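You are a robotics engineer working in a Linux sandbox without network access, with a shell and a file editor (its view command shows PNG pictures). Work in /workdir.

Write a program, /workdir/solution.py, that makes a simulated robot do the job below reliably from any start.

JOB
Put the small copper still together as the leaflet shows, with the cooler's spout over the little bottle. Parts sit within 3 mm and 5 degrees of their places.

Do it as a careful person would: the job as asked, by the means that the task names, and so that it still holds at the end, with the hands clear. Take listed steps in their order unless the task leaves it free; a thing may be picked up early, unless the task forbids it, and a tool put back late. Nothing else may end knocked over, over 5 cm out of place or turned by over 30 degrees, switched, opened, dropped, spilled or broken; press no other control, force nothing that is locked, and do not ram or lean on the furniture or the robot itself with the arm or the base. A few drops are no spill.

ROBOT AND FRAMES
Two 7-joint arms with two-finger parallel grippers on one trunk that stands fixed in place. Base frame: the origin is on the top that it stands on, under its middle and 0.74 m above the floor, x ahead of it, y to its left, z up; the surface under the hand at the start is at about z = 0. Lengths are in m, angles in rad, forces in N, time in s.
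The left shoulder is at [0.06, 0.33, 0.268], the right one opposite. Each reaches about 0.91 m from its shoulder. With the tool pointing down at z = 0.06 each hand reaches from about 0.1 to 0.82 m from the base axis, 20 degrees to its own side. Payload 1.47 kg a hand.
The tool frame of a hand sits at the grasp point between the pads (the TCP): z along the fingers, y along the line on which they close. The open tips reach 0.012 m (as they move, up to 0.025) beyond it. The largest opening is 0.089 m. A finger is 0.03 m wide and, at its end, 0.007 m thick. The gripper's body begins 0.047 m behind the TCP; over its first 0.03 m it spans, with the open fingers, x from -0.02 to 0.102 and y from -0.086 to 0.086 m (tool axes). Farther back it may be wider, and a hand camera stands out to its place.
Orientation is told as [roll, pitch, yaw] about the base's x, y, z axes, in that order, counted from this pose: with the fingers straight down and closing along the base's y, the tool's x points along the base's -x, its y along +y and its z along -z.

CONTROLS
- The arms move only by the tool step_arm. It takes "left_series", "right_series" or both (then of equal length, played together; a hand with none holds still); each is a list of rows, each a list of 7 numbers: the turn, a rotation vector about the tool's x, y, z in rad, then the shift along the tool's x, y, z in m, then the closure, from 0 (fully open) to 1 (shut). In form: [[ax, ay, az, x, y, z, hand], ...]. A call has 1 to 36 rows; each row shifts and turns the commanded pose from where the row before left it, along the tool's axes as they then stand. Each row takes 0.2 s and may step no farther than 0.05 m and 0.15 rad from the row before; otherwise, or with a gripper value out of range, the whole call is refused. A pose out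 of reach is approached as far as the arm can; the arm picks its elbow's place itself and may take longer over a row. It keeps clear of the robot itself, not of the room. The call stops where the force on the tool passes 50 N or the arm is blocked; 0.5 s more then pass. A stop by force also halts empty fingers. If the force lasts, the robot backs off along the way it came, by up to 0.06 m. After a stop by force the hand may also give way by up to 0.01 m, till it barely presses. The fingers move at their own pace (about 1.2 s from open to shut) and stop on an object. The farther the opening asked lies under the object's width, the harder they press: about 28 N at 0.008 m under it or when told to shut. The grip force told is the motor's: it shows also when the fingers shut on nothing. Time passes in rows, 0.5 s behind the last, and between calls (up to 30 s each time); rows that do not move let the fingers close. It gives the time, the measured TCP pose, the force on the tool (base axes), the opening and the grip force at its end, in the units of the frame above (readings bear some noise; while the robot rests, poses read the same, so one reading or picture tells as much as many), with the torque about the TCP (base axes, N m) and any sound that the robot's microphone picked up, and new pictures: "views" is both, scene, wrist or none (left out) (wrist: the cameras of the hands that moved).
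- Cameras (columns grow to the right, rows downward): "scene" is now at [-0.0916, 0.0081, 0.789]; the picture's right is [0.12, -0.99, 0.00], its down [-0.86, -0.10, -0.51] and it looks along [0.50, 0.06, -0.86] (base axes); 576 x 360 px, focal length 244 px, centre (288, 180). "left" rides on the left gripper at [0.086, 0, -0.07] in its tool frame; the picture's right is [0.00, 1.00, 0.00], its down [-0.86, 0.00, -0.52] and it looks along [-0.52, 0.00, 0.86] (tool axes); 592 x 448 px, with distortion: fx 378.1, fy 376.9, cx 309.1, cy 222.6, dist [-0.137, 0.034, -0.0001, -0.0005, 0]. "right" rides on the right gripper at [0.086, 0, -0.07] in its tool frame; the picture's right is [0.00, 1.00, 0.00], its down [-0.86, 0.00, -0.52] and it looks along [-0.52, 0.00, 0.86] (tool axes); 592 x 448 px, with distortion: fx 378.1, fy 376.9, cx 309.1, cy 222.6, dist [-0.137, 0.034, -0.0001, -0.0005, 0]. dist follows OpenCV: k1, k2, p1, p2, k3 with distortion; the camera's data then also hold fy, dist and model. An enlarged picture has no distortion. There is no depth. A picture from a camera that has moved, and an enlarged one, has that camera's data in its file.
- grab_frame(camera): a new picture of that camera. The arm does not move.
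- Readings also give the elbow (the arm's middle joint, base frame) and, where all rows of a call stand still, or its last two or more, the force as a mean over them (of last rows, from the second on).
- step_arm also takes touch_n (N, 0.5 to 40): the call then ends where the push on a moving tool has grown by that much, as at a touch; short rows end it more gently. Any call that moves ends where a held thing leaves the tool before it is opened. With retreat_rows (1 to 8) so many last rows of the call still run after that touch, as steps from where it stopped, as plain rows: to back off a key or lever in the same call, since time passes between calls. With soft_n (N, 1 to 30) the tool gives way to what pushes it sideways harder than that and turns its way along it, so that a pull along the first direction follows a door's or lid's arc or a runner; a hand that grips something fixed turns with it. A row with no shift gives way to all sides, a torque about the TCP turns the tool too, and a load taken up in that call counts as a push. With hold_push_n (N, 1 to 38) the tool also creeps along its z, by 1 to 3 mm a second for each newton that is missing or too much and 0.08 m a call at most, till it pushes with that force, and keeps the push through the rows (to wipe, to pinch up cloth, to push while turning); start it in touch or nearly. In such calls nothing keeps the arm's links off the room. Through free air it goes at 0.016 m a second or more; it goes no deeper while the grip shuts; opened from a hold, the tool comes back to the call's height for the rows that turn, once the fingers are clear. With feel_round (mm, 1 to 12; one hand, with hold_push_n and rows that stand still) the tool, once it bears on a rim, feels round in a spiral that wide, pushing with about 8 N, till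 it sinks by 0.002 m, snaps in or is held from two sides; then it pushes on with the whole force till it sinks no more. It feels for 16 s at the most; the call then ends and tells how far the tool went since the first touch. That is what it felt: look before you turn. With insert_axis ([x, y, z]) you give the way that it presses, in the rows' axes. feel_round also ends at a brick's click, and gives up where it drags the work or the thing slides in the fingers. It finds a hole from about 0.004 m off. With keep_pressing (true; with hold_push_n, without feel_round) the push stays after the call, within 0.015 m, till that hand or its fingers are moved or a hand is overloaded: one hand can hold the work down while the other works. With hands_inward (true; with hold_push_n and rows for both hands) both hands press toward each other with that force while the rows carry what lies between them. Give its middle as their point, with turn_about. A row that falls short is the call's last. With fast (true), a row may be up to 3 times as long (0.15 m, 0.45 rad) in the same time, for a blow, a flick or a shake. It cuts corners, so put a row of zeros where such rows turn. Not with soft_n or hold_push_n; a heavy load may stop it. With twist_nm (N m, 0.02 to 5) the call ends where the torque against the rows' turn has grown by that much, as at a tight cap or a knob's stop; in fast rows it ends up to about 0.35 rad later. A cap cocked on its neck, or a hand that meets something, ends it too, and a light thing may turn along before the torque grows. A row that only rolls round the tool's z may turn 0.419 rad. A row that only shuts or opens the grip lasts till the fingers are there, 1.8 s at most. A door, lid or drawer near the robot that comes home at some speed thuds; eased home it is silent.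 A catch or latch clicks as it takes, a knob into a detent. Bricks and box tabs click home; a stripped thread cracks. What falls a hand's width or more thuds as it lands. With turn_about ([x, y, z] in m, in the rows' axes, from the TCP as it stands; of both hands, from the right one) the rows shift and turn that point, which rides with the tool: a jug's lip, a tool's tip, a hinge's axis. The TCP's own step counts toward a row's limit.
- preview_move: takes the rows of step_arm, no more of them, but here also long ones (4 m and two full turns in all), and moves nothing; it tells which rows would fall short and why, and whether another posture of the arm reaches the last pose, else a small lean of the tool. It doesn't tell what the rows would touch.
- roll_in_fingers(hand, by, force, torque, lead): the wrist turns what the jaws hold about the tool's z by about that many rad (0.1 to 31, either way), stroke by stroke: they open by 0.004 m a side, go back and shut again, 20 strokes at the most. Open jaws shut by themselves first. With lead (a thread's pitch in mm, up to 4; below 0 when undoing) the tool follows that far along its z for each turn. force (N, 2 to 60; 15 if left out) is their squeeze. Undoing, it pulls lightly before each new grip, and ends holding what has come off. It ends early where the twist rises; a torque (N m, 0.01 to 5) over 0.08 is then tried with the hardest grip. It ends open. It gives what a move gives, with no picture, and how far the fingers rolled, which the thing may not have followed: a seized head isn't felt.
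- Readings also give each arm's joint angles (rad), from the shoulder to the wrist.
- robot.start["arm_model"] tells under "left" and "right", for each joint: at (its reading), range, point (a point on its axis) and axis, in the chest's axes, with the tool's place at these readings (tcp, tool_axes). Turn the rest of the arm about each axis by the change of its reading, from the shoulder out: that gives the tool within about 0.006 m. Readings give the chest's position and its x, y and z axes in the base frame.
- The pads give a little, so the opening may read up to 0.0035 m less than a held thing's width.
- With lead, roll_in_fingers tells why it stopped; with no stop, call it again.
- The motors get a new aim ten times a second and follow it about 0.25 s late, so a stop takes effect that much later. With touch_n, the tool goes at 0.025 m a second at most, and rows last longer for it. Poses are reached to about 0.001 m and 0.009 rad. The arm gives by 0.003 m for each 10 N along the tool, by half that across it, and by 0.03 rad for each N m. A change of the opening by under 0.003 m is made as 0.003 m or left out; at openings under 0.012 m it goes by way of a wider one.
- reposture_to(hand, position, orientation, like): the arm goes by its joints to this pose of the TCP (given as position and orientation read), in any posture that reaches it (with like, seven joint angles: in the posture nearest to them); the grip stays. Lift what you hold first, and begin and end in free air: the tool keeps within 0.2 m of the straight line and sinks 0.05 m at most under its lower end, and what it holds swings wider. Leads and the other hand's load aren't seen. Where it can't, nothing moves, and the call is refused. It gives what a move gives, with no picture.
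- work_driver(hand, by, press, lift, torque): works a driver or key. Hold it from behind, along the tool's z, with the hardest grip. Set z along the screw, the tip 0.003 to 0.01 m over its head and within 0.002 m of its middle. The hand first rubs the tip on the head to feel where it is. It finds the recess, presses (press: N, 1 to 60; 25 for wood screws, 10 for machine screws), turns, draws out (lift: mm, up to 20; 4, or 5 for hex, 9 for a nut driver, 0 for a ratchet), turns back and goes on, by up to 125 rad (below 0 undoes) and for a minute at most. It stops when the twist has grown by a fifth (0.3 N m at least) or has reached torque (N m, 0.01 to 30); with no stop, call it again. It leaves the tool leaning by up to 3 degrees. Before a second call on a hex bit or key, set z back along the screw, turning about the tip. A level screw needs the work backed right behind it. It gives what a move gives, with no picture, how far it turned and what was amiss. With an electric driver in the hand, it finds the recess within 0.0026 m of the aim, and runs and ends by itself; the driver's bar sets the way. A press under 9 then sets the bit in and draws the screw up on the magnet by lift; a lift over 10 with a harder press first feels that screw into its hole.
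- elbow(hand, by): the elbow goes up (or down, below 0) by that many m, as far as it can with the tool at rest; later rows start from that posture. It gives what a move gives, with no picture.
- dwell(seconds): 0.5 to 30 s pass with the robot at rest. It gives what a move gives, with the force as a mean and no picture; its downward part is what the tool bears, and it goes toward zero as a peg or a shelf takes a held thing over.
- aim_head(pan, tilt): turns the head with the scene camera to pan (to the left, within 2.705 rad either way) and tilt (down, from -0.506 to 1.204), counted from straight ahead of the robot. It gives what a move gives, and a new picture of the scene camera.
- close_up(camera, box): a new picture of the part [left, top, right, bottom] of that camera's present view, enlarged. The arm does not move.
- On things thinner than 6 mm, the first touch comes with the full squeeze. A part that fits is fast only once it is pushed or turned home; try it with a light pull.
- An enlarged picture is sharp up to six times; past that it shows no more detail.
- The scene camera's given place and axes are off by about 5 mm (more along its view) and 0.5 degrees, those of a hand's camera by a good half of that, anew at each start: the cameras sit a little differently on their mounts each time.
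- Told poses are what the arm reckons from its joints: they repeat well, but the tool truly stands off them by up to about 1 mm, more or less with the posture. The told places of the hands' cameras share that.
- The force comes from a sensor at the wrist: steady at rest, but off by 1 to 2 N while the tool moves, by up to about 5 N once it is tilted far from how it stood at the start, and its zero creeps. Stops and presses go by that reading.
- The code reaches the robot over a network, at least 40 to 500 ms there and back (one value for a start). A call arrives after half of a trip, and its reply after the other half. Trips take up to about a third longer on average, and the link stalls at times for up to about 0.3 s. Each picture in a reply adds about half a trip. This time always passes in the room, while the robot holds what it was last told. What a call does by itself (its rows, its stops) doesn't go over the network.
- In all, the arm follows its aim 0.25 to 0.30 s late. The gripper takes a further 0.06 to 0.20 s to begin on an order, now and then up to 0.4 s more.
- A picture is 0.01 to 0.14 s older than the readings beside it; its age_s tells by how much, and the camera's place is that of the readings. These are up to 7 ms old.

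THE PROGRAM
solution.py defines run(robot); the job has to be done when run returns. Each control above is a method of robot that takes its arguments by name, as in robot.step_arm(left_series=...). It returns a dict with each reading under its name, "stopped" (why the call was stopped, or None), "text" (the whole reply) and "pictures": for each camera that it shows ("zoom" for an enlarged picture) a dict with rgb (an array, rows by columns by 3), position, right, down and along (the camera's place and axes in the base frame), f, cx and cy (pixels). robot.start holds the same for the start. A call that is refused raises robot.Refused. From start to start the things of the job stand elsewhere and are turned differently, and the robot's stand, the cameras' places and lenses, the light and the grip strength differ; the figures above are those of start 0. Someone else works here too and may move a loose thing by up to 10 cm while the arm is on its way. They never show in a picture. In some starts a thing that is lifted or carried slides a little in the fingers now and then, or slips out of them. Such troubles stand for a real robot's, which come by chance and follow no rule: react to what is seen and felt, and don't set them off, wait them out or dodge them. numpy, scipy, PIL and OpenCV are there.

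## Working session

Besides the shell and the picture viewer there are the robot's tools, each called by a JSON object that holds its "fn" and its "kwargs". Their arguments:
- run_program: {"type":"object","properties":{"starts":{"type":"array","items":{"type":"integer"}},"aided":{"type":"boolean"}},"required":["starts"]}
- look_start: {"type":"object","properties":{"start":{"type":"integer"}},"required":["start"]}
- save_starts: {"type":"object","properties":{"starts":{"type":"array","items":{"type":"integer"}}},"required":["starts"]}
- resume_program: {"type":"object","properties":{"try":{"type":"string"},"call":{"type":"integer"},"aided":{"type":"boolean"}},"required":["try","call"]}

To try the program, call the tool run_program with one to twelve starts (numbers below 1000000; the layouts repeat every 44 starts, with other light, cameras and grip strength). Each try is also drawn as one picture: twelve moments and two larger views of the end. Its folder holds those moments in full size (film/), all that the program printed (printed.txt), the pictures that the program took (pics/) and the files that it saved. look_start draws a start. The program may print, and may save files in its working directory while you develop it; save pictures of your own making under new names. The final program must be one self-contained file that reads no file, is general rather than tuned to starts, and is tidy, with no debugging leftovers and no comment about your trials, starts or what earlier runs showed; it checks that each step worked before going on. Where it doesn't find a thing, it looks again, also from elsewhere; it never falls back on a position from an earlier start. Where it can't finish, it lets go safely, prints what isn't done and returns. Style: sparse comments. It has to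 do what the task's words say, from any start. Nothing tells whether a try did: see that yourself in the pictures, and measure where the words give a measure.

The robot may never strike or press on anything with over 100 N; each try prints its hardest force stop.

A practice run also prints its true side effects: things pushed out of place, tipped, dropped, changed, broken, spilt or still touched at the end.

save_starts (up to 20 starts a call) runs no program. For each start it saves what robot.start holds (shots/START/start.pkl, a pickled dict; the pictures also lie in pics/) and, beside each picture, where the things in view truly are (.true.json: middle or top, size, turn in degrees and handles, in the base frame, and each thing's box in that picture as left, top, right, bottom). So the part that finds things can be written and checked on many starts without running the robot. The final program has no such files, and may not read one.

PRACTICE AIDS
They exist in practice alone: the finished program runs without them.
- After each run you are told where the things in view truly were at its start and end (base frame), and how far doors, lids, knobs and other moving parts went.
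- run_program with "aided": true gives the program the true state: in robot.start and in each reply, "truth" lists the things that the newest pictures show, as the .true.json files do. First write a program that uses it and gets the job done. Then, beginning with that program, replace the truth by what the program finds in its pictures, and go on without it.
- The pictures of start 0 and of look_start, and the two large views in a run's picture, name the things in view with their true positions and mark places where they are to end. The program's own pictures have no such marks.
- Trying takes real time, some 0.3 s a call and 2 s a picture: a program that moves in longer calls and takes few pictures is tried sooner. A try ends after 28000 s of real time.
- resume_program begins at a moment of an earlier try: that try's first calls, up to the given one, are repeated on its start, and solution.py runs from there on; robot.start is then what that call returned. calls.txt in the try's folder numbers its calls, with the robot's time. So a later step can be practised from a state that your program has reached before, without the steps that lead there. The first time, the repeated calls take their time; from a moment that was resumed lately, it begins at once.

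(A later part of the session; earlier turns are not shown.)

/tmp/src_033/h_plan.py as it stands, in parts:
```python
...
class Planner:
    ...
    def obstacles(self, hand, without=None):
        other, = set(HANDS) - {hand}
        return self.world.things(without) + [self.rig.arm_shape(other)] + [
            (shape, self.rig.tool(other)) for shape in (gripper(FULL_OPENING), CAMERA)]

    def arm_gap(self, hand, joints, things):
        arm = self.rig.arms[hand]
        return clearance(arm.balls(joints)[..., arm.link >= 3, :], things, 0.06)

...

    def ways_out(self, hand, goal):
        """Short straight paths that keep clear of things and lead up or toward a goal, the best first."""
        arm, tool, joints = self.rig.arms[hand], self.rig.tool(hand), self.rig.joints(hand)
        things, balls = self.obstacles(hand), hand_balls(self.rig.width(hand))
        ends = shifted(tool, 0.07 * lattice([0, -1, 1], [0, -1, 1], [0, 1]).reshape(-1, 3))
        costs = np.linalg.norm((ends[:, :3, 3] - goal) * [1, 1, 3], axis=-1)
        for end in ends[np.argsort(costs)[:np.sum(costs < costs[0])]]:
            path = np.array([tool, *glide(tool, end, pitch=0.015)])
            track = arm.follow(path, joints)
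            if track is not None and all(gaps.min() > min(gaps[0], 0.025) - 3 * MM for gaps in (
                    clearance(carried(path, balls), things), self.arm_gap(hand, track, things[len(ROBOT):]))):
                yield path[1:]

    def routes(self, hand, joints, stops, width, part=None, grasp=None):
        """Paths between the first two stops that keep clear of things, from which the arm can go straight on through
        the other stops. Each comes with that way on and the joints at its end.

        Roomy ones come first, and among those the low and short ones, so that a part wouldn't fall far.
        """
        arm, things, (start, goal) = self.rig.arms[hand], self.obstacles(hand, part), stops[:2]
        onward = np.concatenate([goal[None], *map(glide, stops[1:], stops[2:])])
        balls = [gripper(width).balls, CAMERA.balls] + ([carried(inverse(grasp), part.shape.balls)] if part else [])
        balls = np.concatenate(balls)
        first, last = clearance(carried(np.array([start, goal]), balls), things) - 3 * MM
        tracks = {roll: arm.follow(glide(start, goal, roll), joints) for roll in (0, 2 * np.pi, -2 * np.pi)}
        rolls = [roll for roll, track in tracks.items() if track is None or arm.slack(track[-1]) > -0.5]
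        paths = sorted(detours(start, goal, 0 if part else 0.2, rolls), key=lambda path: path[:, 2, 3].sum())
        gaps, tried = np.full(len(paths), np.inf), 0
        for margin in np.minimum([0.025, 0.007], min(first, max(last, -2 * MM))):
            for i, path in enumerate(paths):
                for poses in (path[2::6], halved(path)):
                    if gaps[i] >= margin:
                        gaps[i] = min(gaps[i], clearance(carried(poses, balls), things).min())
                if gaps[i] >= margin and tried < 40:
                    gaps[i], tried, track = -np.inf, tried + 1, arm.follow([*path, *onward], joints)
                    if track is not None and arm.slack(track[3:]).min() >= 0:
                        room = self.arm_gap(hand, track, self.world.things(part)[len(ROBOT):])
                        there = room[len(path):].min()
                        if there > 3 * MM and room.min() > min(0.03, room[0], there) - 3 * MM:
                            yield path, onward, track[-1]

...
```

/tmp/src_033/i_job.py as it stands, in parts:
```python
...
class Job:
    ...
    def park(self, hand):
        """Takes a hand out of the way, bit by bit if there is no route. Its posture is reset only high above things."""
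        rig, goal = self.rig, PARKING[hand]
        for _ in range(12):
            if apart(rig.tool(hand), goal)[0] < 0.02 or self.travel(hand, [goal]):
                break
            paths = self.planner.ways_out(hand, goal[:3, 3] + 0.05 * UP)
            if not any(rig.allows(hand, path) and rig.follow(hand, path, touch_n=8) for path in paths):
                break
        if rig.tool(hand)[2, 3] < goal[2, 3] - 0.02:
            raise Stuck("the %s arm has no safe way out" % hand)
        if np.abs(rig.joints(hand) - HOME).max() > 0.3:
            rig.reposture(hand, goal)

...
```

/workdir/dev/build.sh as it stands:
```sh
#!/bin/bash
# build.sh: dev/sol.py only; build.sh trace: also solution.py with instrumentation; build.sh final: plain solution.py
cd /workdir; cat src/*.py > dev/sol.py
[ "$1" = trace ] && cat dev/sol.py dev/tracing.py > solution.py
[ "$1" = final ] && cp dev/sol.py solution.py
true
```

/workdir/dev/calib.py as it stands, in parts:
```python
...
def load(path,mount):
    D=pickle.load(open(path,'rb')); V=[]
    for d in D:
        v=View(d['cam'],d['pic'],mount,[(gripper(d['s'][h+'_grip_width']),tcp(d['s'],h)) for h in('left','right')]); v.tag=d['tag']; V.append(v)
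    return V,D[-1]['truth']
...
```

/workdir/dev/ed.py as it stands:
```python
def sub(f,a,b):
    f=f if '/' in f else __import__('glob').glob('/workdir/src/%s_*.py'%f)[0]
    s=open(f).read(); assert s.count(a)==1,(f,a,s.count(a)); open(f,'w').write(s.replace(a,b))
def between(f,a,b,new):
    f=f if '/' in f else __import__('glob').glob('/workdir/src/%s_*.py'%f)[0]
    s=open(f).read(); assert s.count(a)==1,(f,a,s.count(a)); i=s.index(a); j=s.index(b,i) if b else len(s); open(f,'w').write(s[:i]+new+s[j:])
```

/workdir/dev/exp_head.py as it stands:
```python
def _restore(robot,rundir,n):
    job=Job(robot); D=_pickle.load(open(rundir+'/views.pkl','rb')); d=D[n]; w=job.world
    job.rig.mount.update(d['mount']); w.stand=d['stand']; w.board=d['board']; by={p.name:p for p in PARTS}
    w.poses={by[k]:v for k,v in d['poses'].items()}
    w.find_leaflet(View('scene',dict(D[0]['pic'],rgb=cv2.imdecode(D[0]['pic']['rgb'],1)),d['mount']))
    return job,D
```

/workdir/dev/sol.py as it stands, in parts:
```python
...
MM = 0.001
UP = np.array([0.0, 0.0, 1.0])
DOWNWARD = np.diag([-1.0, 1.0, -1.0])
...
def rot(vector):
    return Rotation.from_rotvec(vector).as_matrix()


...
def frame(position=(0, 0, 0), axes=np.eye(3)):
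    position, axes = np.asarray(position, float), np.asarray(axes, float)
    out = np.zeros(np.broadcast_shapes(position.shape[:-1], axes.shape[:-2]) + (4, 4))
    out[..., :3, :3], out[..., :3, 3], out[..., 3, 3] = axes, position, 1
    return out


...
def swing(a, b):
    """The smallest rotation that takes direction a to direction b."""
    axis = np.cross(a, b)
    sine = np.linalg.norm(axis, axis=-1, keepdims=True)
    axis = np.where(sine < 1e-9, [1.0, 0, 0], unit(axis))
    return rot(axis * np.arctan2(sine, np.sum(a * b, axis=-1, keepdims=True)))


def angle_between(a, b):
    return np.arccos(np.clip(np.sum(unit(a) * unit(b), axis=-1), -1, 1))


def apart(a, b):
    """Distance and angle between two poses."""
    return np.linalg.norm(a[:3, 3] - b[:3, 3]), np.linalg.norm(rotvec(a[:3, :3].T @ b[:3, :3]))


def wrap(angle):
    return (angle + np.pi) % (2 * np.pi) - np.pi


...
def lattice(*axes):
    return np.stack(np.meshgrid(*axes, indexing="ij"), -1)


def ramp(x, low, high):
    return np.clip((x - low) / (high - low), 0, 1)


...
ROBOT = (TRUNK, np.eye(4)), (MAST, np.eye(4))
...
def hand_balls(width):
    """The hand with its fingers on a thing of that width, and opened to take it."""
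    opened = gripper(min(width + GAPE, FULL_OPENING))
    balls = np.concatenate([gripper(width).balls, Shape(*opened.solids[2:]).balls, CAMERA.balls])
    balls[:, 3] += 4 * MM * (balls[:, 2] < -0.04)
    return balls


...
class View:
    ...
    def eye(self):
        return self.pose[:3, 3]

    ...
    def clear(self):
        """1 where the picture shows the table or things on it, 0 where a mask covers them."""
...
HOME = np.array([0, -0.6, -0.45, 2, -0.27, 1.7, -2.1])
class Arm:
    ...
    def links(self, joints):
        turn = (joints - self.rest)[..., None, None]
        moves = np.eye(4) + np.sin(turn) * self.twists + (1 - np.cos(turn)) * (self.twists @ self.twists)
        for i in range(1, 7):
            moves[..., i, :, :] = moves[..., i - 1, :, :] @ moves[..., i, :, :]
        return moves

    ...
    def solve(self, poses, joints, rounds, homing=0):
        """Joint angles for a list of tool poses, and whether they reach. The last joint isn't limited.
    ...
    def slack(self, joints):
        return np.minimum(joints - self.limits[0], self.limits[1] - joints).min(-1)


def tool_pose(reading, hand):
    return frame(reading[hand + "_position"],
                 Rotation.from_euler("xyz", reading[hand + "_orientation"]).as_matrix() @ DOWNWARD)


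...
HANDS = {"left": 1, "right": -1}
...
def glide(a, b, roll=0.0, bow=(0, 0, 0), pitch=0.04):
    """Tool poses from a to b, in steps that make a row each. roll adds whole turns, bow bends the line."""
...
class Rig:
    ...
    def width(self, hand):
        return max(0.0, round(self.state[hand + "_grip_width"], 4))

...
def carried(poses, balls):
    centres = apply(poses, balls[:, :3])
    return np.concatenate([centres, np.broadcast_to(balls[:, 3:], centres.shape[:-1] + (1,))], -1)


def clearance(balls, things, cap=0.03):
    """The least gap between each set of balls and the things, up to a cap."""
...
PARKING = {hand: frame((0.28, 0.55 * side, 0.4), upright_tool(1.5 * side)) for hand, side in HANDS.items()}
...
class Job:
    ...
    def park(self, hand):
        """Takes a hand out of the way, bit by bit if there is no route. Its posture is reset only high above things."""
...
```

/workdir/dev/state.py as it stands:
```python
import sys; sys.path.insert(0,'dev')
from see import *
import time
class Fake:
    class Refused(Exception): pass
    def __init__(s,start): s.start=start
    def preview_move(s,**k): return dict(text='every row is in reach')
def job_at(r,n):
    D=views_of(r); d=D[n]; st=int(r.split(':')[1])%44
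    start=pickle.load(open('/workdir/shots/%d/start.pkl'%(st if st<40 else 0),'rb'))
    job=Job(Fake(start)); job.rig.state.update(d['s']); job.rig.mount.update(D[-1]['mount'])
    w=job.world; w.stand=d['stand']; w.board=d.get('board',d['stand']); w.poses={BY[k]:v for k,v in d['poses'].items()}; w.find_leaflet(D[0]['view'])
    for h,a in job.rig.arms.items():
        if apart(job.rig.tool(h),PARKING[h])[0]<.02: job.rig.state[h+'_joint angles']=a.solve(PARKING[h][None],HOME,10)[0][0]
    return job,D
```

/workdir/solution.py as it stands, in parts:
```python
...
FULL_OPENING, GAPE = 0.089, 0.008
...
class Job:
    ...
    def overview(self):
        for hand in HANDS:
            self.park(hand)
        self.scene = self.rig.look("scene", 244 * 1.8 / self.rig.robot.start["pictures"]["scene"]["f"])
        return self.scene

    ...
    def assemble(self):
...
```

```bash
cd /workdir && python3 - <<'EOF'
import sys; sys.path.insert(0,'dev')
from ed import *
between('h','    def ways_out(','    def routes(','''    def ways_out(self, hand, goal):
        """Short paths that keep clear of things and lead up, toward a goal or off the joints' limits, the best first."""
        arm, tool, joints = self.rig.arms[hand], self.rig.tool(hand), self.rig.joints(hand)
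        things, balls = self.obstacles(hand), hand_balls(self.rig.width(hand))
        shifts = 0.07 * lattice([0, -1, 1], [0, -1, 1], [0, 1]).reshape(-1, 1, 3)
        turns = rot(0.35 * np.concatenate([[0 * UP], np.eye(3), -np.eye(3)]))
        ends = frame(tool[:3, 3] + shifts, turns @ tool[:3, :3]).reshape(-1, 4, 4)
        costs = (np.linalg.norm((ends[:, :3, 3] - goal) * [1, 1, 3], axis=-1) + 0.1 * angle_between(ends[:, :3, 2], -UP)
                 + 0.4 * ramp(arm.slack(arm.solve(ends, joints, 8)[0]), 0.4, 0))
        for end in ends[np.argsort(costs)[:np.sum(costs < costs[0])]]:
            path = np.array([tool, *glide(tool, end, pitch=0.015)])
            track = arm.follow(path, joints)
            if track is not None and all(gaps.min() > min(gaps[0], 0.025) - 3 * MM for gaps in (
                    clearance(carried(path, balls), things), self.arm_gap(hand, track, things[len(ROBOT):]))):
                yield path[1:]

''')
EOF
bash dev/build.sh; cat > dev/out1.py <<'EOF'
# model-only trial of Job.park from awkward postures
import sys; sys.path.insert(0,'dev')
from state import *
from scipy.spatial.transform import Rotation
job,D=job_at(sys.argv[1],int(sys.argv[2])); rig=job.rig; pl=job.planner
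rng=np.random.default_rng(int(sys.argv[4])); N=int(sys.argv[3])
if len(sys.argv)>5:
    src=open('/tmp/src_033/h_plan.py').read(); i=src.index('    def ways_out'); j=src.index('    def routes')
    import textwrap,sol; ns=vars(sol); exec(textwrap.dedent(src[i:j]),ns); Planner.ways_out=ns['ways_out']
for h in HANDS: rig.mount[h]=(np.zeros(3),np.eye(4))
def put(h,q,tool):
    rig.state[h+'_joint angles']=q; rig.state[h+'_position']=tool[:3,3]
    rig.state[h+'_orientation']=Rotation.from_matrix(tool[:3,:3]@DOWNWARD).as_euler('xyz')
steps=[]
def follow(h,path,**k):
    t=rig.arms[h].follow(path,rig.joints(h))
    if t is None: return False
    put(h,t[-1],path[-1]); steps.append('s' if k else 'T'); return True
rig.follow=follow; rig.allows=lambda h,p:True
rig.reposture=lambda h,g: steps.append('r' if apart(rig.tool(h),g)[0]<.03 else 'R%s'%(rig.tool(h)[:3,3]*1e3).round())
def rest():
    for h,a in rig.arms.items(): put(h,a.solve(PARKING[h][None],HOME,20)[0][0],PARKING[h]); rig.state[h+'_grip_width']=.05
cases=[('left',np.array(q)) for q in ([-.8,1.,.2,1.9,-2.6,-1.4,.3],[-.3,.8,.3,2.1,-2.,-1.5,.3])] if sys.argv[4]=='0' else []
rest()
while len(cases)<N:
    h=rng.choice(list(HANDS)); a=rig.arms[h]
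    lean=rng.uniform(.3,1.57); to=rng.uniform(-np.pi,np.pi)
    z=-np.array([np.sin(lean)*np.cos(to),np.sin(lean)*np.sin(to),np.cos(lean)])
    tool=frame([rng.uniform(.15,.5),rng.uniform(-.4,.5),rng.uniform(.06,.25)],swing(UP,z)@rot(rng.uniform(0,6.3)*UP))
    if clearance(carried(tool,hand_balls(.05)),pl.obstacles(h))<.004: continue
    seed=HOME+[1,0,0,0,0,0,0]+rng.normal(0,[.8,.7,.6,.2,1.5,1.5,1])
    (q,),(ok,)=a.solve(tool[None],seed,40); q[6]=wrap(q[6])
    if not ok or a.slack(q)<.02 or pl.arm_gap(h,q[None],pl.obstacles(h))[0]<.005 or q[3]<.3: continue
    if q[5]>0 and rng.random()<.7: continue
    cases.append((h,q))
bad=0
for h,q in cases:
    rest(); a=rig.arms[h]; tool=a.links(q)[6]@a.tool; put(h,q,tool); steps.clear(); t=time.time()
    try: job.park(h); r=''
    except Stuck: r='STUCK at %s %s'%((rig.tool(h)[:3,3]*1e3).round(),rig.joints(h)); bad+=1
    print(h[0],q,(tool[:3,3]*1e3).round(),''.join(steps),r,'%.0fs'%(time.time()-t),flush=True)
print('stuck',bad)
EOF
export OMP_NUM_THREADS=1 OPENBLAS_NUM_THREADS=1; (python3 dev/out1.py 034:75 39 30 0 > /tmp/c1.txt 2>&1 &  python3 dev/out1.py 034:75 39 30 0 old > /tmp/c2.txt 2>&1; wait); cat /tmp/c1.txt; grep -E "STUCK|stuck|R\[" /tmp/c2.txt
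```

```text
l [-0.8  1.   0.2  1.9 -2.6 -1.4  0.3] [331. 337.  75.] ssssssssR[331. 547. 425.]  13s
l [-0.3  0.8  0.3  2.1 -2.  -1.5  0.3] [372. 110. 210.] sssssssssR[302. 530. 420.]  13s
r [ 1.7  0.1 -0.3  2.3 -1.   1.8  2.1] [329. -90. 249.] Tr  0s
r [ 1.4  0.8 -0.8  1.6  0.   1.5 -0.1] [465. -92. 105.] Tr  0s
l [ 0.5  0.8  1.   1.2 -0.3  1.6 -0.2] [ 288. -191.  202.] Tr  0s
l [ 1.4  1.1 -1.2  0.7  1.2  2.1  2.5] [ 289. -218.  238.] sssssssssssR[289. 552. 448.]  18s
l [ 1.5 -0.7 -2.2  2.8 -2.8 -0.8  2.6] [207. 220. 128.] ssssssssR[347. 570. 478.]  16s
l [ 0.5  1.7 -2.4  0.6 -2.4  2.7  2.6] [492. -22. 248.] sssssssssssR[422. 678. 528.]  18s
l [ 1.9  0.5 -1.1  1.9  1.2  1.2  2. ] [ 238. -211.  179.] Tr  0s
l [ 1.6 -0.3 -1.1  2.5 -0.6  1.7  2.3] [269. 342. 146.] Tr  0s
l [ 0.4  0.6  0.9  2.2 -0.1 -0.6 -0.9] [ 290. -293.  215.] Tr  0s
r [ 1.2  1.3  0.1  0.6 -0.5  2.8 -0.5] [241.  43. 209.] Tr  0s
l [ 0.4  0.4  1.1  2.1 -0.7  1.2  0.6] [194. -64. 105.] Tr  0s
r [ 0.6  1.   0.1  1.2  1.2  1.2 -1.6] [472. 241. 123.] T  0s
l [ 1.8  0.3 -0.6  2.9 -0.1 -1.   2.6] [ 175. -113.  132.] Tr  0s
l [ 0.4  0.6  1.1  1.7 -1.   1.3 -2.8] [ 335. -176.  181.] Tr  0s
l [-0.6  0.6  0.7  2.9  0.8 -1.4 -1.1] [412. 458.  70.] sssssR[272. 528. 420.]  10s
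r [ 0.2 -0.2 -0.5  2.8  2.1  1.1 -2. ] [ 494. -313.  202.] T  0s
l [ 1.   0.5 -0.2  1.9  0.5  1.9 -0.6] [179.  36. 145.] Tr  0s
l [ 1.4  0.9 -1.8  2.2 -1.7 -1.4  1.6] [477. 178. 229.] sTr  2s
l [-0.6 -1.8 -1.7  3.  -0.8  1.4 -3. ] [235. 452. 159.] T  0s
l [ 0.4 -0.1 -0.1  2.6 -1.2  1.6  2.8] [386. 455. 213.] Tr  0s
r [ 1.8  0.6 -0.9  2.9 -0.  -1.5  0.6] [311.  21. 178.] Tr  0s
l [0.6 0.4 0.4 1.7 0.1 1.2 0. ] [ 315. -149.  177.] T  0s
l [ 0.3  0.  -0.5  2.2  0.2  1.7 -1.2] [343. 334. 187.] T  0s
r [ 2.2 -1.2 -1.5  2.4 -0.5  1.3 -1.4] [253. -70. 145.] Tr  0s
l [-2.  -0.7  2.1  1.4  0.9  2.1  2.8] [413.  25. 239.] Tr  1s
r [-0.6 -0.   0.9  2.  -0.   1.5 -1.5] [ 423. -230.  235.] Tr  0s
l [ 2.1 -1.2 -0.6  2.7  2.3 -1.3 -1.3] [234. 178. 241.] Tr  0s
l [ 2.6 -1.  -2.1  1.6  1.9 -1.6  2.3] [500. 395.  89.] ssssssR[290. 535. 439.]  10s
stuck 0
l [-0.8  1.   0.2  1.9 -2.6 -1.4  0.3] [331. 337.  75.] ss STUCK at [191. 407. 215.] [-1.1  0.5  0.1  2.3 -2.9 -1.6  0.2] 7s
l [-0.3  0.8  0.3  2.1 -2.  -1.5  0.3] [372. 110. 210.] sssR[302.  40. 420.]  6s
l [ 1.5 -0.7 -2.2  2.8 -2.8 -0.8  2.6] [207. 220. 128.] ssssR[417. 360. 408.]  8s
l [ 0.5  1.7 -2.4  0.6 -2.4  2.7  2.6] [492. -22. 248.] ssssssR[422. 258. 528.]  9s
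l [ 2.6 -1.  -2.1  1.6  1.9 -1.6  2.3] [500. 395.  89.] sss STUCK at [290. 535. 299.] [ 1.2 -0.5 -1.1  2.2  2.2 -1.6  1.8] 6s
stuck 2
```

```bash
cd /workdir && sed -i 's/for _ in range(12):/for _ in range(16):/' src/i_job.py && bash dev/build.sh && export OMP_NUM_THREADS=1 OPENBLAS_NUM_THREADS=1; python3 - <<'EOF'
import pickle
for r in ('034_start57','034_start83'):
    print(r,len(pickle.load(open('runs/%s/views.pkl'%r,'rb'))))
EOF
(timeout 500 python3 dev/out1.py 034:57 50 110 1 > /tmp/c1.txt 2>&1 &  timeout 500 python3 dev/out1.py 034:83 20 110 2 > /tmp/c2.txt 2>&1; wait); wc -l /tmp/c1.txt /tmp/c2.txt; grep -hE "STUCK|stuck|R\[|Error" /tmp/c1.txt /tmp/c2.txt
```

```text
034_start57 60
034_start83 62
  111 /tmp/c1.txt
  111 /tmp/c2.txt
  222 total
r [ 2.1 -0.6 -0.7  3.   0.9 -0.5  2.7] [196.  55. 209.] ssssssssssR[ 336. -575.  489.]  26s
l [-0.8  0.4 -0.2  2.2 -2.4 -1.5 -1.2] [334. 434. 206.] sssssssssssssR[264. 574. 416.]  15s
r [ 1.9 -0.9 -1.4  2.3  2.6 -1.6  2.5] [ 268. -360.  209.] sssssssssR[ 338. -570.  419.]  14s
r [ 1.4  0.7 -0.4  1.7 -1.2 -0.6  0.9] [200. 348. 146.] sssssssssssR[ 480. -352.  496.]  27s
r [ 1.2  0.5 -1.   2.2  2.8 -0.9 -2.8] [ 380. -386.  157.] ssssssR[ 310. -526.  437.]  11s
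stuck 0
l [-0.1  0.8 -0.8  2.5 -2.3 -1.6 -0.2] [248. 328. 131.] sssssssR[248. 538. 481.]  13s
l [-1.2  0.5 -0.2  2.5 -2.7 -1.5 -1.3] [164. 388. 186.] sssssssR[304. 528. 466.]  13s
r [ 0.7  0.4  0.1  2.8  1.1 -1.5 -0.2] [ 457. -279.  239.] ssssssssssR[ 247. -559.  449.]  17s
r [ 1.7 -0.3 -0.6  2.6  2.6 -1.5 -2.1] [ 223. -299.  245.] ssssssssR[ 293. -579.  455.]  13s
r [ 1.6  0.5 -1.3  1.8 -2.1 -1.2  3. ] [365.  34. 249.] ssssssssR[ 295. -526.  459.]  13s
r [ 1.1 -0.1 -0.3  2.8  2.6 -1.  -2.8] [ 200. -373.  125.] ssssssssssR[ 270. -583.  475.]  20s
l [ 1.1  0.3 -0.4  1.9 -2.4 -0.7 -0.8] [324. -73. 147.] ssssssssssssR[324. 487. 427.]  24s
r [-0.1 -0.4  0.5  2.7 -2.4 -0.7  1. ] [ 238. -133.  148.] ssssssR[ 308. -553.  428.]  12s
l [ 0.7  0.7  0.5  1.4  2.8 -1.6 -1.3] [287.   8. 181.] ssssssssR[287. 568. 461.]  20s
l [ 1.9 -0.8 -2.1  2.6 -1.7 -0.6  2.7] [441. 157. 183.] sssssssssssR[301. 577. 463.]  20s
stuck 0
```

```bash
cd /workdir && cat dev/exp_head.py; grep -n "" runs/034_start75/calls.txt | tail -22 | cut -c1-150; ls runs/030*/ | head; tail -15 runs/030*/log.txt | cut -c1-170
```

```text
def _restore(robot,rundir,n):
    job=Job(robot); D=_pickle.load(open(rundir+'/views.pkl','rb')); d=D[n]; w=job.world
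    job.rig.mount.update(d['mount']); w.stand=d['stand']; w.board=d['board']; by={p.name:p for p in PARTS}
    w.poses={by[k]:v for k,v in d['poses'].items()}
    w.find_leaflet(View('scene',dict(D[0]['pic'],rgb=cv2.imdecode(D[0]['pic']['rgb'],1)),d['mount']))
    return job,D
173:173 352.4 s step_arm
174:174 355.8 s step_arm
175:175 357.3 s step_arm
176:176 358.3 s step_arm
177:177 359.8 s preview_move
178:178 367.7 s step_arm
179:179 376.2 s step_arm
180:180 379.2 s step_arm
181:181 379.4 s close_up
182:182 379.6 s close_up
183:183 381.3 s step_arm
184:184 389.2 s step_arm
185:185 390.4 s step_arm
186:186 391.7 s step_arm
187:187 395.3 s step_arm
188:188 395.5 s close_up
189:189 398.0 s preview_move
190:190 403.5 s step_arm
191:191 405.4 s preview_move
192:192 410.0 s step_arm
193:193 412.1 s preview_move
194:194 416.7 s step_arm
calls.txt
film
film.png
log.txt
pics
printed.txt
solution.py
views.pkl
   0   0 0.88 times; it has an f, cx and cy of its own
   8   0     preview refused l at (240 -232 200) lean 22 to 135 cam -178 of 29 left hand would fall short: row 3 (row 3: the arm would meet the other arm; short by 0.027 
   8   0     preview refused l at (240 -232 200) lean 22 to 135 cam -178 of 30 left hand would fall short: row 3 (row 3: the arm would meet the other arm; short by 0.027 
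   9   0     preview refused l at (240 -232 200) lean 22 to 135 cam -178 of 31 left hand would fall short: row ..7 (row 3: the arm would meet the other arm; short by 0.02
  10   0     preview refused l at (240 -232 200) lean 22 to 135 cam -178 of 32 left hand would fall short: row 3 (row 3: the arm would meet the other arm; short by 0.027 
  10   0   TRAVEL FAILED left (280 550 400) lean 0 to -180 cam -94 [ 0.3  0.9  1.3  2.  -1.4  1.1 -0.9]
  15   1     go l 9 {'touch_n': 8} (251 -162 172) lean 22 to 135 cam -178 off [-0.3  1.   0.6] mm [-0.1 -0.  -0. ] deg F [ 2.   1.4 -0.6] w35.2 
  21   2     go l 26  (280 550 400) lean 0 to -180 cam -94 off [-1.3 -1.   1.5] mm [ 0.1  0.2 -0.1] deg F [-0.1 -0.2  0.1] w35.2 
  21   2     reposture left [-1.7  1.5  2.7  1.9 -0.9  2.6 -1.1]
  27   4 end t 570.0
```

```bash
cd /workdir && bash dev/build.sh trace && echo 31 > dev/resume.txt && ls shots/31 && cat dev/exp_head.py >> solution.py && cat >> solution.py <<'EOF'
def _run(robot):
    job,D=_restore(robot,'/workdir/runs/034_start75',42)
    job.rig.closure['left']=1-.0475/FULL_OPENING
    job.park('left'); job.scene=job.earlier=job.overview(); job.assemble(); print('done')
EOF
python3 -c "
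import pickle;D=pickle.load(open('runs/034_start75/views.pkl','rb'));print(len(D),D[-1]['cam'],list(D[-1]['poses']),D[-1]['s']['left_position'])"
```

```text
pics
start.pkl
43 left ['pipe', 'cooler', 'burner', 'drum', 'boiler', 'column', 'head', 'bottle'] [0.3174, 0.3578, 0.072]
```

{"fn": "resume_program", "kwargs": {"try": "runs/034_start75", "call": 188, "aided": true}}

```text
start 75: the program ran to its end; ended at 641 s after 104 calls; force stops 0; side effects: none; picture: runs/035_start75/film.png
truly, at the start (base frame, m): spirit burner middle [0.383, 0.309, 0.034], turned -159.0 degrees; fire drum middle [0.216, 0.269, 0.034], turned 86.0 degrees; copper boiler middle [0.485, 0.278, 0.054], turned -120.0 degrees; brass lavender column middle [0.471, 0.066, 0.038], turned -69.0 degrees; copper onion head middle [0.251, -0.151, 0.049], turned -75.0 degrees; little bottle middle [0.197, -0.225, 0.014], turned -92.0 degrees; copper cooler middle [0.313, -0.3, 0.06], turned -90.0 degrees; swan neck pipe middle [0.44, -0.235, 0.061], turned -90.0 degrees; still stand middle [0.355, 0.015, 0.072], turned -90.0 degrees; still board middle [0.365, 0.015, 0.032], turned -90.0 degrees; still leaflet middle [0.614, -0.3, 0.133], turned -92.0 degrees
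truly, at the end (base frame, m): spirit burner middle [0.36, 0.074, 0.04], turned -159.0 degrees; fire drum middle [0.36, 0.075, 0.052], turned -51.0 degrees; copper boiler middle [0.361, 0.074, 0.112], turned -124.0 degrees; brass lavender column middle [0.361, 0.074, 0.168], turned -74.0 degrees; copper onion head middle [0.361, 0.074, 0.219], turned -83.0 degrees; little bottle middle [0.319, -0.055, 0.054], turned -159.0 degrees; copper cooler middle [0.36, -0.056, 0.17], turned -90.0 degrees; swan neck pipe middle [0.369, 0.009, 0.251], turned -82.0 degrees
truly, parts that move: fruit cabinet fifth third drawer slides from 0 (shut) to 296 (open) mm: 0 at the start, 0 to 0 on the way, 0 at the end
done
```

```bash
cd /workdir && head -32 runs/035_start75/log.txt | cut -c1-200; echo 0 > dev/resume.txt; bash dev/build.sh trace
```

```text
   5   0   TRAVEL FAILED left (280 550 400) lean 0 to -180 cam -94 [-0.8  1.   0.2  1.9 -2.6 -1.4  0.3]
  15   1     go l 9 {'touch_n': 8} (248 287 142) lean 56 to 73 cam -97 off [-0.1 -0.2 -0.7] mm [-0.   0.  -0.1] deg F [-1.9 -0.4 -0.1] w47.5 
  17   1   TRAVEL FAILED left (280 550 400) lean 0 to -180 cam -94 [-0.8  0.4  0.2  2.5 -2.6 -1.2  0.4]
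  25   2     go l 7 {'touch_n': 8} (248 217 212) lean 37 to 66 cam -95 off [ 0.6 -0.1  0.5] mm [ 0.2 -0.   0.1] deg F [-1.2 -0.4 -0.1] w47.5 
  28   2   TRAVEL FAILED left (280 550 400) lean 0 to -180 cam -94 [-0.6 -0.1  0.4  2.5 -2.5 -1.2  0.9]
  35   3     go l 7 {'touch_n': 8} (318 217 282) lean 33 to 95 cam -108 off [-0.1  0.5  0.7] mm [-0.5  0.2 -0.3] deg F [-0.7 -0.1 -0.1] w47.5 
  37   3   TRAVEL FAILED left (280 550 400) lean 0 to -180 cam -94 [-0.6 -0.3  0.4  2.3 -2.4 -1.3  0.8]
  44   4     go l 9 {'touch_n': 8} (388 287 353) lean 40 to 120 cam -118 off [-0.9 -0.1  0.3] mm [ 0.2 -0.3  0.1] deg F [-0.5  0.1  0.4] w47.5 
  46   4   TRAVEL FAILED left (280 550 400) lean 0 to -180 cam -94 [-0.6 -0.2  0.2  2.1 -2.4 -1.3  0.5]
  52   5     go l 9 {'touch_n': 8} (457 357 423) lean 40 to 141 cam -98 off [ 0.4  0.8 -0.8] mm [-0.1  0.2  0.3] deg F [-0.4  0.5  0.8] w47.5 
  54   5   TRAVEL FAILED left (280 550 400) lean 0 to -180 cam -94 [-0.7 -0.1  0.2  1.7 -2.5 -1.3  0.9]
  60   6     go l 7 {'touch_n': 8} (388 428 422) lean 40 to 161 cam -78 off [ 0.1 -0.2  0.9] mm [ 0.2  0.  -0.3] deg F [0.1 0.6 0.8] w47.5 
  62   6   TRAVEL FAILED left (280 550 400) lean 0 to -180 cam -94 [-0.9 -0.3  0.1  1.9 -2.5 -1.3  1. ]
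  69   7     go l 7 {'touch_n': 8} (318 498 423) lean 37 to -174 cam -79 off [-0.3  0.2 -0.8] mm [-0.1  0.1 -0.1] deg F [0.1 0.6 1. ] w47.5 
  71   7   TRAVEL FAILED left (280 550 400) lean 0 to -180 cam -94 [-1.  -0.5 -0.   2.  -2.6 -1.2  0.7]
  76   8     go l 5 {'touch_n': 8} (318 568 422) lean 37 to -174 cam -79 off [0.  0.2 0.5] mm [0. 0. 0.] deg F [0.1 0.9 1.1] w47.5 
  78   8   TRAVEL FAILED left (280 550 400) lean 0 to -180 cam -94 [-1.  -0.3 -0.1  1.8 -2.6 -1.2  0.6]
  78   8     REPOSTURE left [-1.  -0.3 -0.1  1.8 -2.6 -1.2  0.6]
  88  11 stock STAND 0.59 0.7 pipe 1.00 cool 1.00 bott 1.01 head 0.92 | undone 3
  98  11 PLAN bottle 10s l w28 c2.1 pick (297 265 63) lean 15 to -29 cam -30 place (315 -56 71) lean 15 to 180 cam 180
 100  12     grip l 36 ->35.6 F [0.2 0.  0.2]
 103  13     go l 18  (314 256 135) lean 15 to -29 cam -30 off [-0.3  0.8 -1. ] mm [-0.1  0.1  0.2] deg F [-0.6 -0.4  0. ] w35.6 
 106  14   refine #2 bottle sup 0.54 0.48 (293.9 266.4 12.0) tilt 0.0 to -71 moved [-0.2 -0.4 -3.3] mm [ 0.2 -0.2 -0. ] deg  |err [-0.1 -0.6  0. ] tilt 0 yaw -9.0
 107  15     grip l 48 ->47.5 F [-0.6 -0.2  0. ]
 108  16     go l 1  (311 257 122) lean 15 to -30 cam -30 off [ 0.5  0.1 -0.4] mm [0.2 0.2 0.1] deg F [-0.4 -0.3  0.1] w47.5 
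 111  17     go l 2 {'touch_n': 5} (297 265 59) lean 15 to -30 cam -30 off [ 0.2 -0.6  0.6] mm [ 0.2 -0.2  0.1] deg F [-0.5 -0.2  0.3] w47.5 
 113  18     grip l 0 ->27.5 F [-0.4 -0.5  0. ]
 115  19     go l 1  (296 264 90) lean 15 to -31 cam -30 off [-0.3  0.2 -0.7] mm [0. 0. 0.] deg F [-0.3  0.  -0.5] w27.5 
 138  21     go l 50  (315 -56 126) lean 15 to 180 cam 180 off [ 0.1 -0.4 -0.4] mm [-0.2 -0.1  0.2] deg F [0.3 0.6 0. ] w27.5 
 141  23   gauge #3 bottle sup 0.56 in tool [ 1.5 -0.5 -0.4] mm [-0.1  0.   0. ] deg  |err [ 0.1 -1.9  0.6] tilt 0 yaw -159.0
 141  23   seat [-0.  -0.9  0. ] mm [0. 0. 0.] deg
 144  24     go l 1  (317 -56 126) lean 15 to 180 cam 180 off [-0.1 -0.1  0.7] mm [-0.1 -0.1 -0.3] deg F [ 0.2  0.7 -0.1] w27.5 
```

{"fn": "run_program", "kwargs": {"starts": [90,92,95,98,101,104,107,110], "aided": true}}

```text
start 90: the program ran to its end; ended at 1015 s after 456 calls; force stops 0; side effects: none; picture: runs/036_start90/film.png
truly, at the start (base frame, m): spirit burner middle [0.3, 0.281, 0.034], turned -62.0 degrees; fire drum middle [0.206, 0.387, 0.034], turned -160.0 degrees; copper boiler middle [0.463, 0.204, 0.048], turned 177.0 degrees; brass lavender column middle [0.255, 0.189, 0.038], turned 9.0 degrees; copper onion head middle [0.103, 0.008, 0.024], turned 86.0 degrees; little bottle middle [0.142, -0.208, 0.03], turned 72.0 degrees; copper cooler middle [0.263, -0.3, 0.06], turned -90.0 degrees; swan neck pipe middle [0.39, -0.235, 0.061], turned -90.0 degrees; still leaflet middle [0.564, -0.267, 0.133], turned -90.0 degrees; still stand middle [0.305, 0.015, 0.072], turned -90.0 degrees; still board middle [0.315, 0.015, 0.032], turned -90.0 degrees
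truly, at the end (base frame, m): spirit burner middle [0.31, 0.074, 0.04], turned -55.0 degrees; fire drum middle [0.31, 0.075, 0.052], turned -173.0 degrees; copper boiler middle [0.31, 0.075, 0.112], turned 120.0 degrees; brass lavender column middle [0.311, 0.075, 0.168], turned 9.0 degrees; copper onion head middle [0.311, 0.076, 0.219], turned 160.0 degrees; little bottle middle [0.269, -0.056, 0.054], turned -178.0 degrees; copper cooler middle [0.311, -0.055, 0.17], turned -91.0 degrees; swan neck pipe middle [0.318, 0.01, 0.251], turned -83.0 degrees
truly, parts that move: egg timer dial turns from 0 (shut) to 300 (open) degrees: 0 at the start, 0 to 0 on the way, 0 at the end; fruit cabinet fifth third drawer slides from 0 (shut) to 296 (open) mm: 0 at the start, 0 to 0 on the way, 0 at the end
The still is assembled.

start 92: the program ran to its end; ended at 598 s after 275 calls; force stops 0; side effects: none; picture: runs/036_start92/film.png
truly, at the start (base frame, m): spirit burner middle [0.22, 0.236, 0.034], turned 57.0 degrees; fire drum middle [0.208, 0.347, 0.04], turned 35.0 degrees; copper boiler middle [0.37, 0.205, 0.054], turned -90.0 degrees; brass lavender column middle [0.349, 0.3, 0.038], turned 68.0 degrees; copper onion head middle [0.099, -0.024, 0.024], turned 31.0 degrees; little bottle middle [0.168, -0.263, 0.03], turned -75.0 degrees; copper cooler middle [0.263, -0.3, 0.06], turned -90.0 degrees; swan neck pipe middle [0.39, -0.235, 0.061], turned -90.0 degrees; still stand middle [0.305, 0.015, 0.072], turned -90.0 degrees; still board middle [0.315, 0.015, 0.032], turned -90.0 degrees; still leaflet middle [0.571, -0.273, 0.133], turned -86.0 degrees
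truly, at the end (base frame, m): spirit burner middle [0.31, 0.075, 0.04], turned 58.0 degrees; fire drum middle [0.31, 0.075, 0.052], turned 34.0 degrees; copper boiler middle [0.311, 0.075, 0.112], turned -96.0 degrees; brass lavender column middle [0.311, 0.075, 0.168], turned 76.0 degrees; copper onion head middle [0.31, 0.075, 0.219], turned -143.0 degrees; little bottle middle [0.268, -0.054, 0.054], turned 45.0 degrees; copper cooler middle [0.311, -0.055, 0.17], turned -91.0 degrees; swan neck pipe middle [0.318, 0.009, 0.251], turned -82.0 degrees
truly, parts that move: fruit cabinet fifth third drawer slides from 0 (shut) to 296 (open) mm: 0 at the start, 0 to 0 on the way, 0 at the end
The still is assembled.

start 95: the program ran to its end; ended at 707 s after 320 calls; force stops 0; side effects: none; picture: runs/036_start95/film.png
truly, at the start (base frame, m): spirit burner middle [0.256, 0.255, 0.034], turned 113.0 degrees; fire drum middle [0.193, 0.359, 0.028], turned -114.0 degrees; copper boiler middle [0.463, 0.289, 0.054], turned 88.0 degrees; brass lavender column middle [0.455, 0.398, 0.038], turned -176.0 degrees; copper onion head middle [0.263, -0.042, 0.049], turned -90.0 degrees; little bottle middle [0.212, -0.184, 0.03], turned 90.0 degrees; copper cooler middle [0.313, -0.2, 0.06], turned -90.0 degrees; swan neck pipe middle [0.44, -0.135, 0.061], turned -90.0 degrees; still stand middle [0.355, 0.115, 0.072], turned -90.0 degrees; still leaflet middle [0.611, -0.108, 0.133], turned -90.0 degrees; still board middle [0.365, 0.115, 0.032], turned -90.0 degrees
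truly, at the end (base frame, m): fire drum middle [0.36, 0.174, 0.052], turned -78.0 degrees; copper boiler middle [0.361, 0.174, 0.112], turned 77.0 degrees; brass lavender column middle [0.36, 0.173, 0.168], turned 179.0 degrees; copper onion head middle [0.36, 0.174, 0.219], turned -98.0 degrees; little bottle middle [0.318, 0.045, 0.054], turned 154.0 degrees; copper cooler middle [0.36, 0.045, 0.17], turned -90.0 degrees; swan neck pipe middle [0.369, 0.11, 0.251], turned -83.0 degrees
truly, parts that move: fruit cabinet fifth third drawer slides from 0 (shut) to 296 (open) mm: 0 at the start, 0 to 0 on the way, 0 at the end; egg timer dial turns from 0 (shut) to 300 (open) degrees: 0 at the start, 0 to 0 on the way, 0 at the end
The still is assembled.

start 98: the program ran to its end; ended at 645 s after 298 calls; force stops 0; side effects: none; picture: runs/036_start98/film.png
truly, at the start (base frame, m): spirit burner middle [0.321, 0.303, 0.034], turned 24.0 degrees; fire drum middle [0.202, 0.265, 0.028], turned -1.0 degrees; copper boiler middle [0.454, 0.228, 0.054], turned -140.0 degrees; brass lavender column middle [0.44, 0.347, 0.038], turned -95.0 degrees; copper onion head middle [0.305, -0.155, 0.049], turned -90.0 degrees; little bottle middle [0.192, -0.29, 0.014], turned 90.0 degrees; copper cooler middle [0.313, -0.3, 0.06], turned -90.0 degrees; swan neck pipe middle [0.44, -0.235, 0.061], turned -90.0 degrees; still stand middle [0.355, 0.015, 0.072], turned -90.0 degrees; still board middle [0.365, 0.015, 0.032], turned -90.0 degrees; still leaflet middle [0.616, -0.285, 0.133], turned -90.0 degrees
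truly, at the end (base frame, m): spirit burner middle [0.36, 0.076, 0.04], turned 18.0 degrees; fire drum middle [0.359, 0.074, 0.052], turned -13.0 degrees; copper boiler middle [0.36, 0.074, 0.112], turned -135.0 degrees; brass lavender column middle [0.36, 0.074, 0.168], turned -96.0 degrees; copper onion head middle [0.36, 0.074, 0.219], turned -85.0 degrees; little bottle middle [0.318, -0.056, 0.054], turned 32.0 degrees; copper cooler middle [0.36, -0.055, 0.17], turned -91.0 degrees; swan neck pipe middle [0.368, 0.009, 0.251], turned -82.0 degrees
truly, parts that move: fruit cabinet fifth third drawer slides from 0 (shut) to 296 (open) mm: 0 at the start, 0 to 0 on the way, 0 at the end
The still is assembled.

start 101: the program ran to its end; ended at 658 s after 304 calls; force stops 0; side effects: none; picture: runs/036_start101/film.png
truly, at the start (base frame, m): spirit burner middle [0.278, 0.301, 0.034], turned -99.0 degrees; fire drum middle [0.224, 0.381, 0.035], turned -122.0 degrees; copper boiler middle [0.399, 0.308, 0.054], turned -107.0 degrees; brass lavender column middle [0.476, 0.417, 0.038], turned -27.0 degrees; copper onion head middle [0.241, -0.004, 0.049], turned 101.0 degrees; little bottle middle [0.219, -0.112, 0.03], turned -25.0 degrees; copper cooler middle [0.313, -0.2, 0.06], turned -90.0 degrees; swan neck pipe middle [0.44, -0.135, 0.061], turned -90.0 degrees; still leaflet middle [0.624, -0.184, 0.133], turned -87.0 degrees; still stand middle [0.355, 0.115, 0.072], turned -90.0 degrees; still board middle [0.365, 0.115, 0.032], turned -90.0 degrees
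truly, at the end (base frame, m): spirit burner middle [0.36, 0.174, 0.04], turned -67.0 degrees; fire drum middle [0.361, 0.175, 0.052], turned -127.0 degrees; copper boiler middle [0.361, 0.175, 0.112], turned -104.0 degrees; brass lavender column middle [0.361, 0.174, 0.168], turned -28.0 degrees; copper onion head middle [0.361, 0.174, 0.219], turned 98.0 degrees; little bottle middle [0.319, 0.044, 0.054], turned -31.0 degrees; copper cooler middle [0.36, 0.045, 0.17], turned -90.0 degrees; swan neck pipe middle [0.37, 0.109, 0.251], turned -83.0 degrees
truly, parts that move: fruit cabinet fifth third drawer slides from 0 (shut) to 296 (open) mm: 0 at the start, 0 to 0 on the way, 0 at the end; egg timer dial turns from 0 (shut) to 300 (open) degrees: 0 at the start, 0 to 0 on the way, 0 at the end
The still is assembled.

start 104: the program ran to its end; ended at 750 s after 317 calls; force stops 0; side effects: none; picture: runs/036_start104/film.png
truly, at the start (base frame, m): spirit burner middle [0.415, 0.097, 0.034], turned -64.0 degrees; fire drum middle [0.195, 0.371, 0.035], turned -54.0 degrees; copper boiler middle [0.391, 0.281, 0.054], turned 37.0 degrees; brass lavender column middle [0.249, 0.197, 0.038], turned 148.0 degrees; copper onion head middle [0.099, -0.061, 0.024], turned 142.0 degrees; little bottle middle [0.258, -0.222, 0.042], turned 25.0 degrees; copper cooler middle [0.263, -0.3, 0.06], turned -90.0 degrees; swan neck pipe middle [0.39, -0.235, 0.061], turned -90.0 degrees; still stand middle [0.305, 0.015, 0.072], turned -90.0 degrees; still leaflet middle [0.566, -0.285, 0.133], turned -89.0 degrees; still board middle [0.315, 0.015, 0.032], turned -90.0 degrees
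truly, at the end (base frame, m): spirit burner middle [0.31, 0.075, 0.04], turned -79.0 degrees; fire drum middle [0.31, 0.075, 0.052], turned -65.0 degrees; copper boiler middle [0.31, 0.074, 0.112], turned 33.0 degrees; brass lavender column middle [0.31, 0.074, 0.168], turned 146.0 degrees; copper onion head middle [0.31, 0.074, 0.219], turned -107.0 degrees; little bottle middle [0.269, -0.055, 0.054], turned 54.0 degrees; copper cooler middle [0.311, -0.055, 0.17], turned -90.0 degrees; swan neck pipe middle [0.319, 0.009, 0.251], turned -83.0 degrees
truly, parts that move: fruit cabinet fifth third drawer slides from 0 (shut) to 296 (open) mm: 0 at the start, 0 to 0 on the way, 0 at the end
The still is assembled.

start 107: the program ran to its end; ended at 649 s after 276 calls; force stops 0; side effects: none; picture: runs/036_start107/film.png
truly, at the start (base frame, m): spirit burner middle [0.172, 0.243, 0.026], turned 145.0 degrees; fire drum middle [0.225, 0.438, 0.036], turned 21.0 degrees; copper boiler middle [0.36, 0.266, 0.054], turned -73.0 degrees; brass lavender column middle [0.394, 0.395, 0.038], turned -10.0 degrees; copper onion head middle [0.112, -0.002, 0.028], turned -85.0 degrees; little bottle middle [0.164, -0.191, 0.03], turned 141.0 degrees; copper cooler middle [0.263, -0.25, 0.06], turned -90.0 degrees; swan neck pipe middle [0.39, -0.185, 0.061], turned -90.0 degrees; still leaflet middle [0.569, -0.16, 0.133], turned -94.0 degrees; still stand middle [0.305, 0.065, 0.072], turned -90.0 degrees; still board middle [0.315, 0.065, 0.032], turned -90.0 degrees
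truly, at the end (base frame, m): fire drum middle [0.311, 0.125, 0.052], turned -22.0 degrees; copper boiler middle [0.311, 0.124, 0.112], turned -80.0 degrees; brass lavender column middle [0.31, 0.125, 0.168], turned -8.0 degrees; copper onion head middle [0.31, 0.125, 0.219], turned 34.0 degrees; little bottle middle [0.269, -0.005, 0.054], turned 150.0 degrees; copper cooler middle [0.31, -0.005, 0.17], turned -90.0 degrees; swan neck pipe middle [0.319, 0.059, 0.251], turned -82.0 degrees
truly, parts that move: fruit cabinet fifth third drawer slides from 0 (shut) to 296 (open) mm: 0 at the start, 0 to 0 on the way, 0 at the end
The still is assembled.

start 110: the program ran to its end; ended at 521 s after 254 calls; force stops 0; side effects: none; picture: runs/036_start110/film.png
truly, at the start (base frame, m): spirit burner middle [0.246, 0.143, 0.034], turned -144.0 degrees; fire drum middle [0.249, 0.282, 0.04], turned 12.0 degrees; copper boiler middle [0.489, 0.175, 0.054], turned 93.0 degrees; brass lavender column middle [0.425, 0.315, 0.038], turned -90.0 degrees; copper onion head middle [0.146, -0.15, 0.024], turned -143.0 degrees; little bottle middle [0.26, -0.225, 0.042], turned 82.0 degrees; copper cooler middle [0.346, -0.17, 0.06], turned 30.0 degrees; swan neck pipe middle [0.44, -0.235, 0.061], turned -90.0 degrees; still stand middle [0.355, 0.015, 0.072], turned -90.0 degrees; still board middle [0.365, 0.015, 0.032], turned -90.0 degrees; still leaflet middle [0.62, -0.278, 0.133], turned -87.0 degrees
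truly, at the end (base frame, m): fire drum middle [0.36, 0.075, 0.052], turned 11.0 degrees; copper boiler middle [0.36, 0.075, 0.112], turned 91.0 degrees; brass lavender column middle [0.361, 0.075, 0.168], turned -84.0 degrees; copper onion head middle [0.361, 0.075, 0.219], turned 174.0 degrees; little bottle middle [0.319, -0.055, 0.054], turned 96.0 degrees; copper cooler middle [0.361, -0.055, 0.17], turned -91.0 degrees; swan neck pipe middle [0.369, 0.009, 0.251], turned -83.0 degrees
truly, parts that move: fruit cabinet fifth third drawer slides from 0 (shut) to 296 (open) mm: 0 at the start, 0 to 0 on the way, 0 at the end
The still is assembled.
```

```bash
cd /workdir && cat > dev/an.sh <<'EOF'
for d in runs/$1_start*; do echo "== ${d#*start}"; grep -E "REPOST|TRAVEL|STOP|NOTE|STAGING|False|lost|NOT|None|MISFITS|lower (inf|[0-9][0-9])|MOVED|GONE" $d/log.txt | grep -v TOUCH | cut -c1-${2:-170}; done
EOF
bash dev/an.sh 036
```

```text
== 101
 607 103 PUT column False misfit 0.95 [2.8 0.4 0. ] mm [-0.   0.   0.1] deg
 642 111 MISFITS 0.24 0.34 0.52 0.64 91.35 62.55 90.93 105.98
 842 151   found drum NOT
 842 151   found boiler NOT
 842 151   found column NOT
 842 151   found head NOT
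 842 151   found burner NOT
 958 165 stock STAND 0.54 0.6 pipe 0.81 cool 0.93 bott 1.11 head 0.56 GONE colu 0.42 GONE boil 0.74 GONE drum 0.49 GONE burn 0.31 GONE | undone 3
1204 225 PUT pipe False misfit 0.75 [ 2.2 -0.6  0. ] mm [ 0.  -0.  -0.7] deg
1238 233 MISFITS 0.00 0.00 0.60 0.64 0.57 0.13 0.43 0.61
== 104
 426  56 stock STAND 0.60 0.2 pipe 0.97 cool 0.98 bott 0.89 head 0.84 colu 1.12 boil 1.06 drum 1.00 burn 0.12 GONE | undone 8
 909 138 PLAN head 168s l w58 c10.5 pick (108 -67 43) lean 20 to -76 cam -174 place (369 252 55) lean 33 to -66 cam 82 STAGING head
1381 252 MISFITS 0.14 0.22 0.27 0.21 0.10 0.05 0.22 0.21
== 107
 320  25 PLAN burner 45s r w35 c4.0 pick (175 234 42) lean 22 to -106 cam -36 place (254 -118 45) lean 30 to 120 cam 120 STAGING burner
1106 220 MISFITS 0.27 0.40 0.48 0.22 0.19 0.11 0.11 0.17
== 110
 964 202 MISFITS 0.13 0.28 0.34 0.57 0.52 0.11 0.40 0.27
== 90
 400  55       STOP step_arm stopped in row 10 (left hand): the held thing left the tool
 400  55   TRAVEL FAILED left (314 77 130) lean 15 to 15 cam 15 [-0.2 -0.5 -0.1  2.9  0.3  1.   0. ]
 417  61 PUT drum False misfit inf lost
 534  90       STOP step_arm stopped in row 13 (left hand): the held thing left the tool
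 534  90   TRAVEL FAILED left (314 77 130) lean 15 to 15 cam -165 [ 0.6 -0.5 -0.2  2.8  0.   1.1 -2.6]
 546  96 PUT drum False misfit inf lost
 627 117 stock STAND 0.63 0.1 pipe 0.98 cool 1.00 bott 0.95 head 0.94 colu 0.10 GONE boil 0.97 burn 1.17 | undone 7
 743 146       STOP step_arm stopped in row 1 (left hand): the held thing left the tool
 743 146   TRAVEL FAILED left (306 72 209) lean 15 to -135 cam -135 [ 0.4  0.2 -0.1  2.1 -0.   1.  -2.4]
 758 152 PUT boiler False misfit inf lost
1128 214 PLAN head 133s l w58 c10.5 pick (121 5 44) lean 20 to -68 cam 13 place (368 296 52) lean 33 to 66 cam 98 STAGING head
1202 236 PUT head True misfit inf lost
1624 350 MISFITS 0.27 0.26 0.37 0.53 0.47 0.22 0.31 0.03
== 92
 792 106 PLAN head 202s l w58 c10.6 pick (110 -24 45) lean 20 to -9 cam -1 place (368 290 55) lean 47 to 75 cam 105 STAGING head
1243 222 MISFITS 0.45 0.48 0.26 0.31 0.14 0.38 0.12 0.17
== 95
 370  33       STOP step_arm stopped in row 6 (right hand): the held thing left the tool
 370  33   TRAVEL FAILED right (358 172 132) lean 15 to -120 cam 60 [-0.9 -0.8  1.9  1.8  1.   0.9 -0.3]
 385  39 PUT burner False misfit inf lost
 650  99 stock STAND 0.58 0.4 pipe 0.97 cool 1.02 bott 1.08 head 1.16 colu 1.01 boil 1.07 drum 0.27 GONE burn 1.09 | undone 7
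1250 248 MISFITS 0.05 0.39 0.40 0.36 0.18 0.24 0.09 0.16
== 98
 849 128 PLAN bottle 216s l w28 c9.4 pick (191 -287 35) lean 10 to 104 cam 2 place (399 270 47) lean 0 to -0 cam 90 STAGING bottle
 972 152 PLAN bottle 17s l w28 c3.9 pick (396 263 46) lean 15 to -90 cam -90 place (384 290 49) lean 75 to 90 cam -90 STAGING bottle
1291 242 MISFITS 0.46 0.21 0.24 0.31 0.31 0.36 0.16 0.23
```

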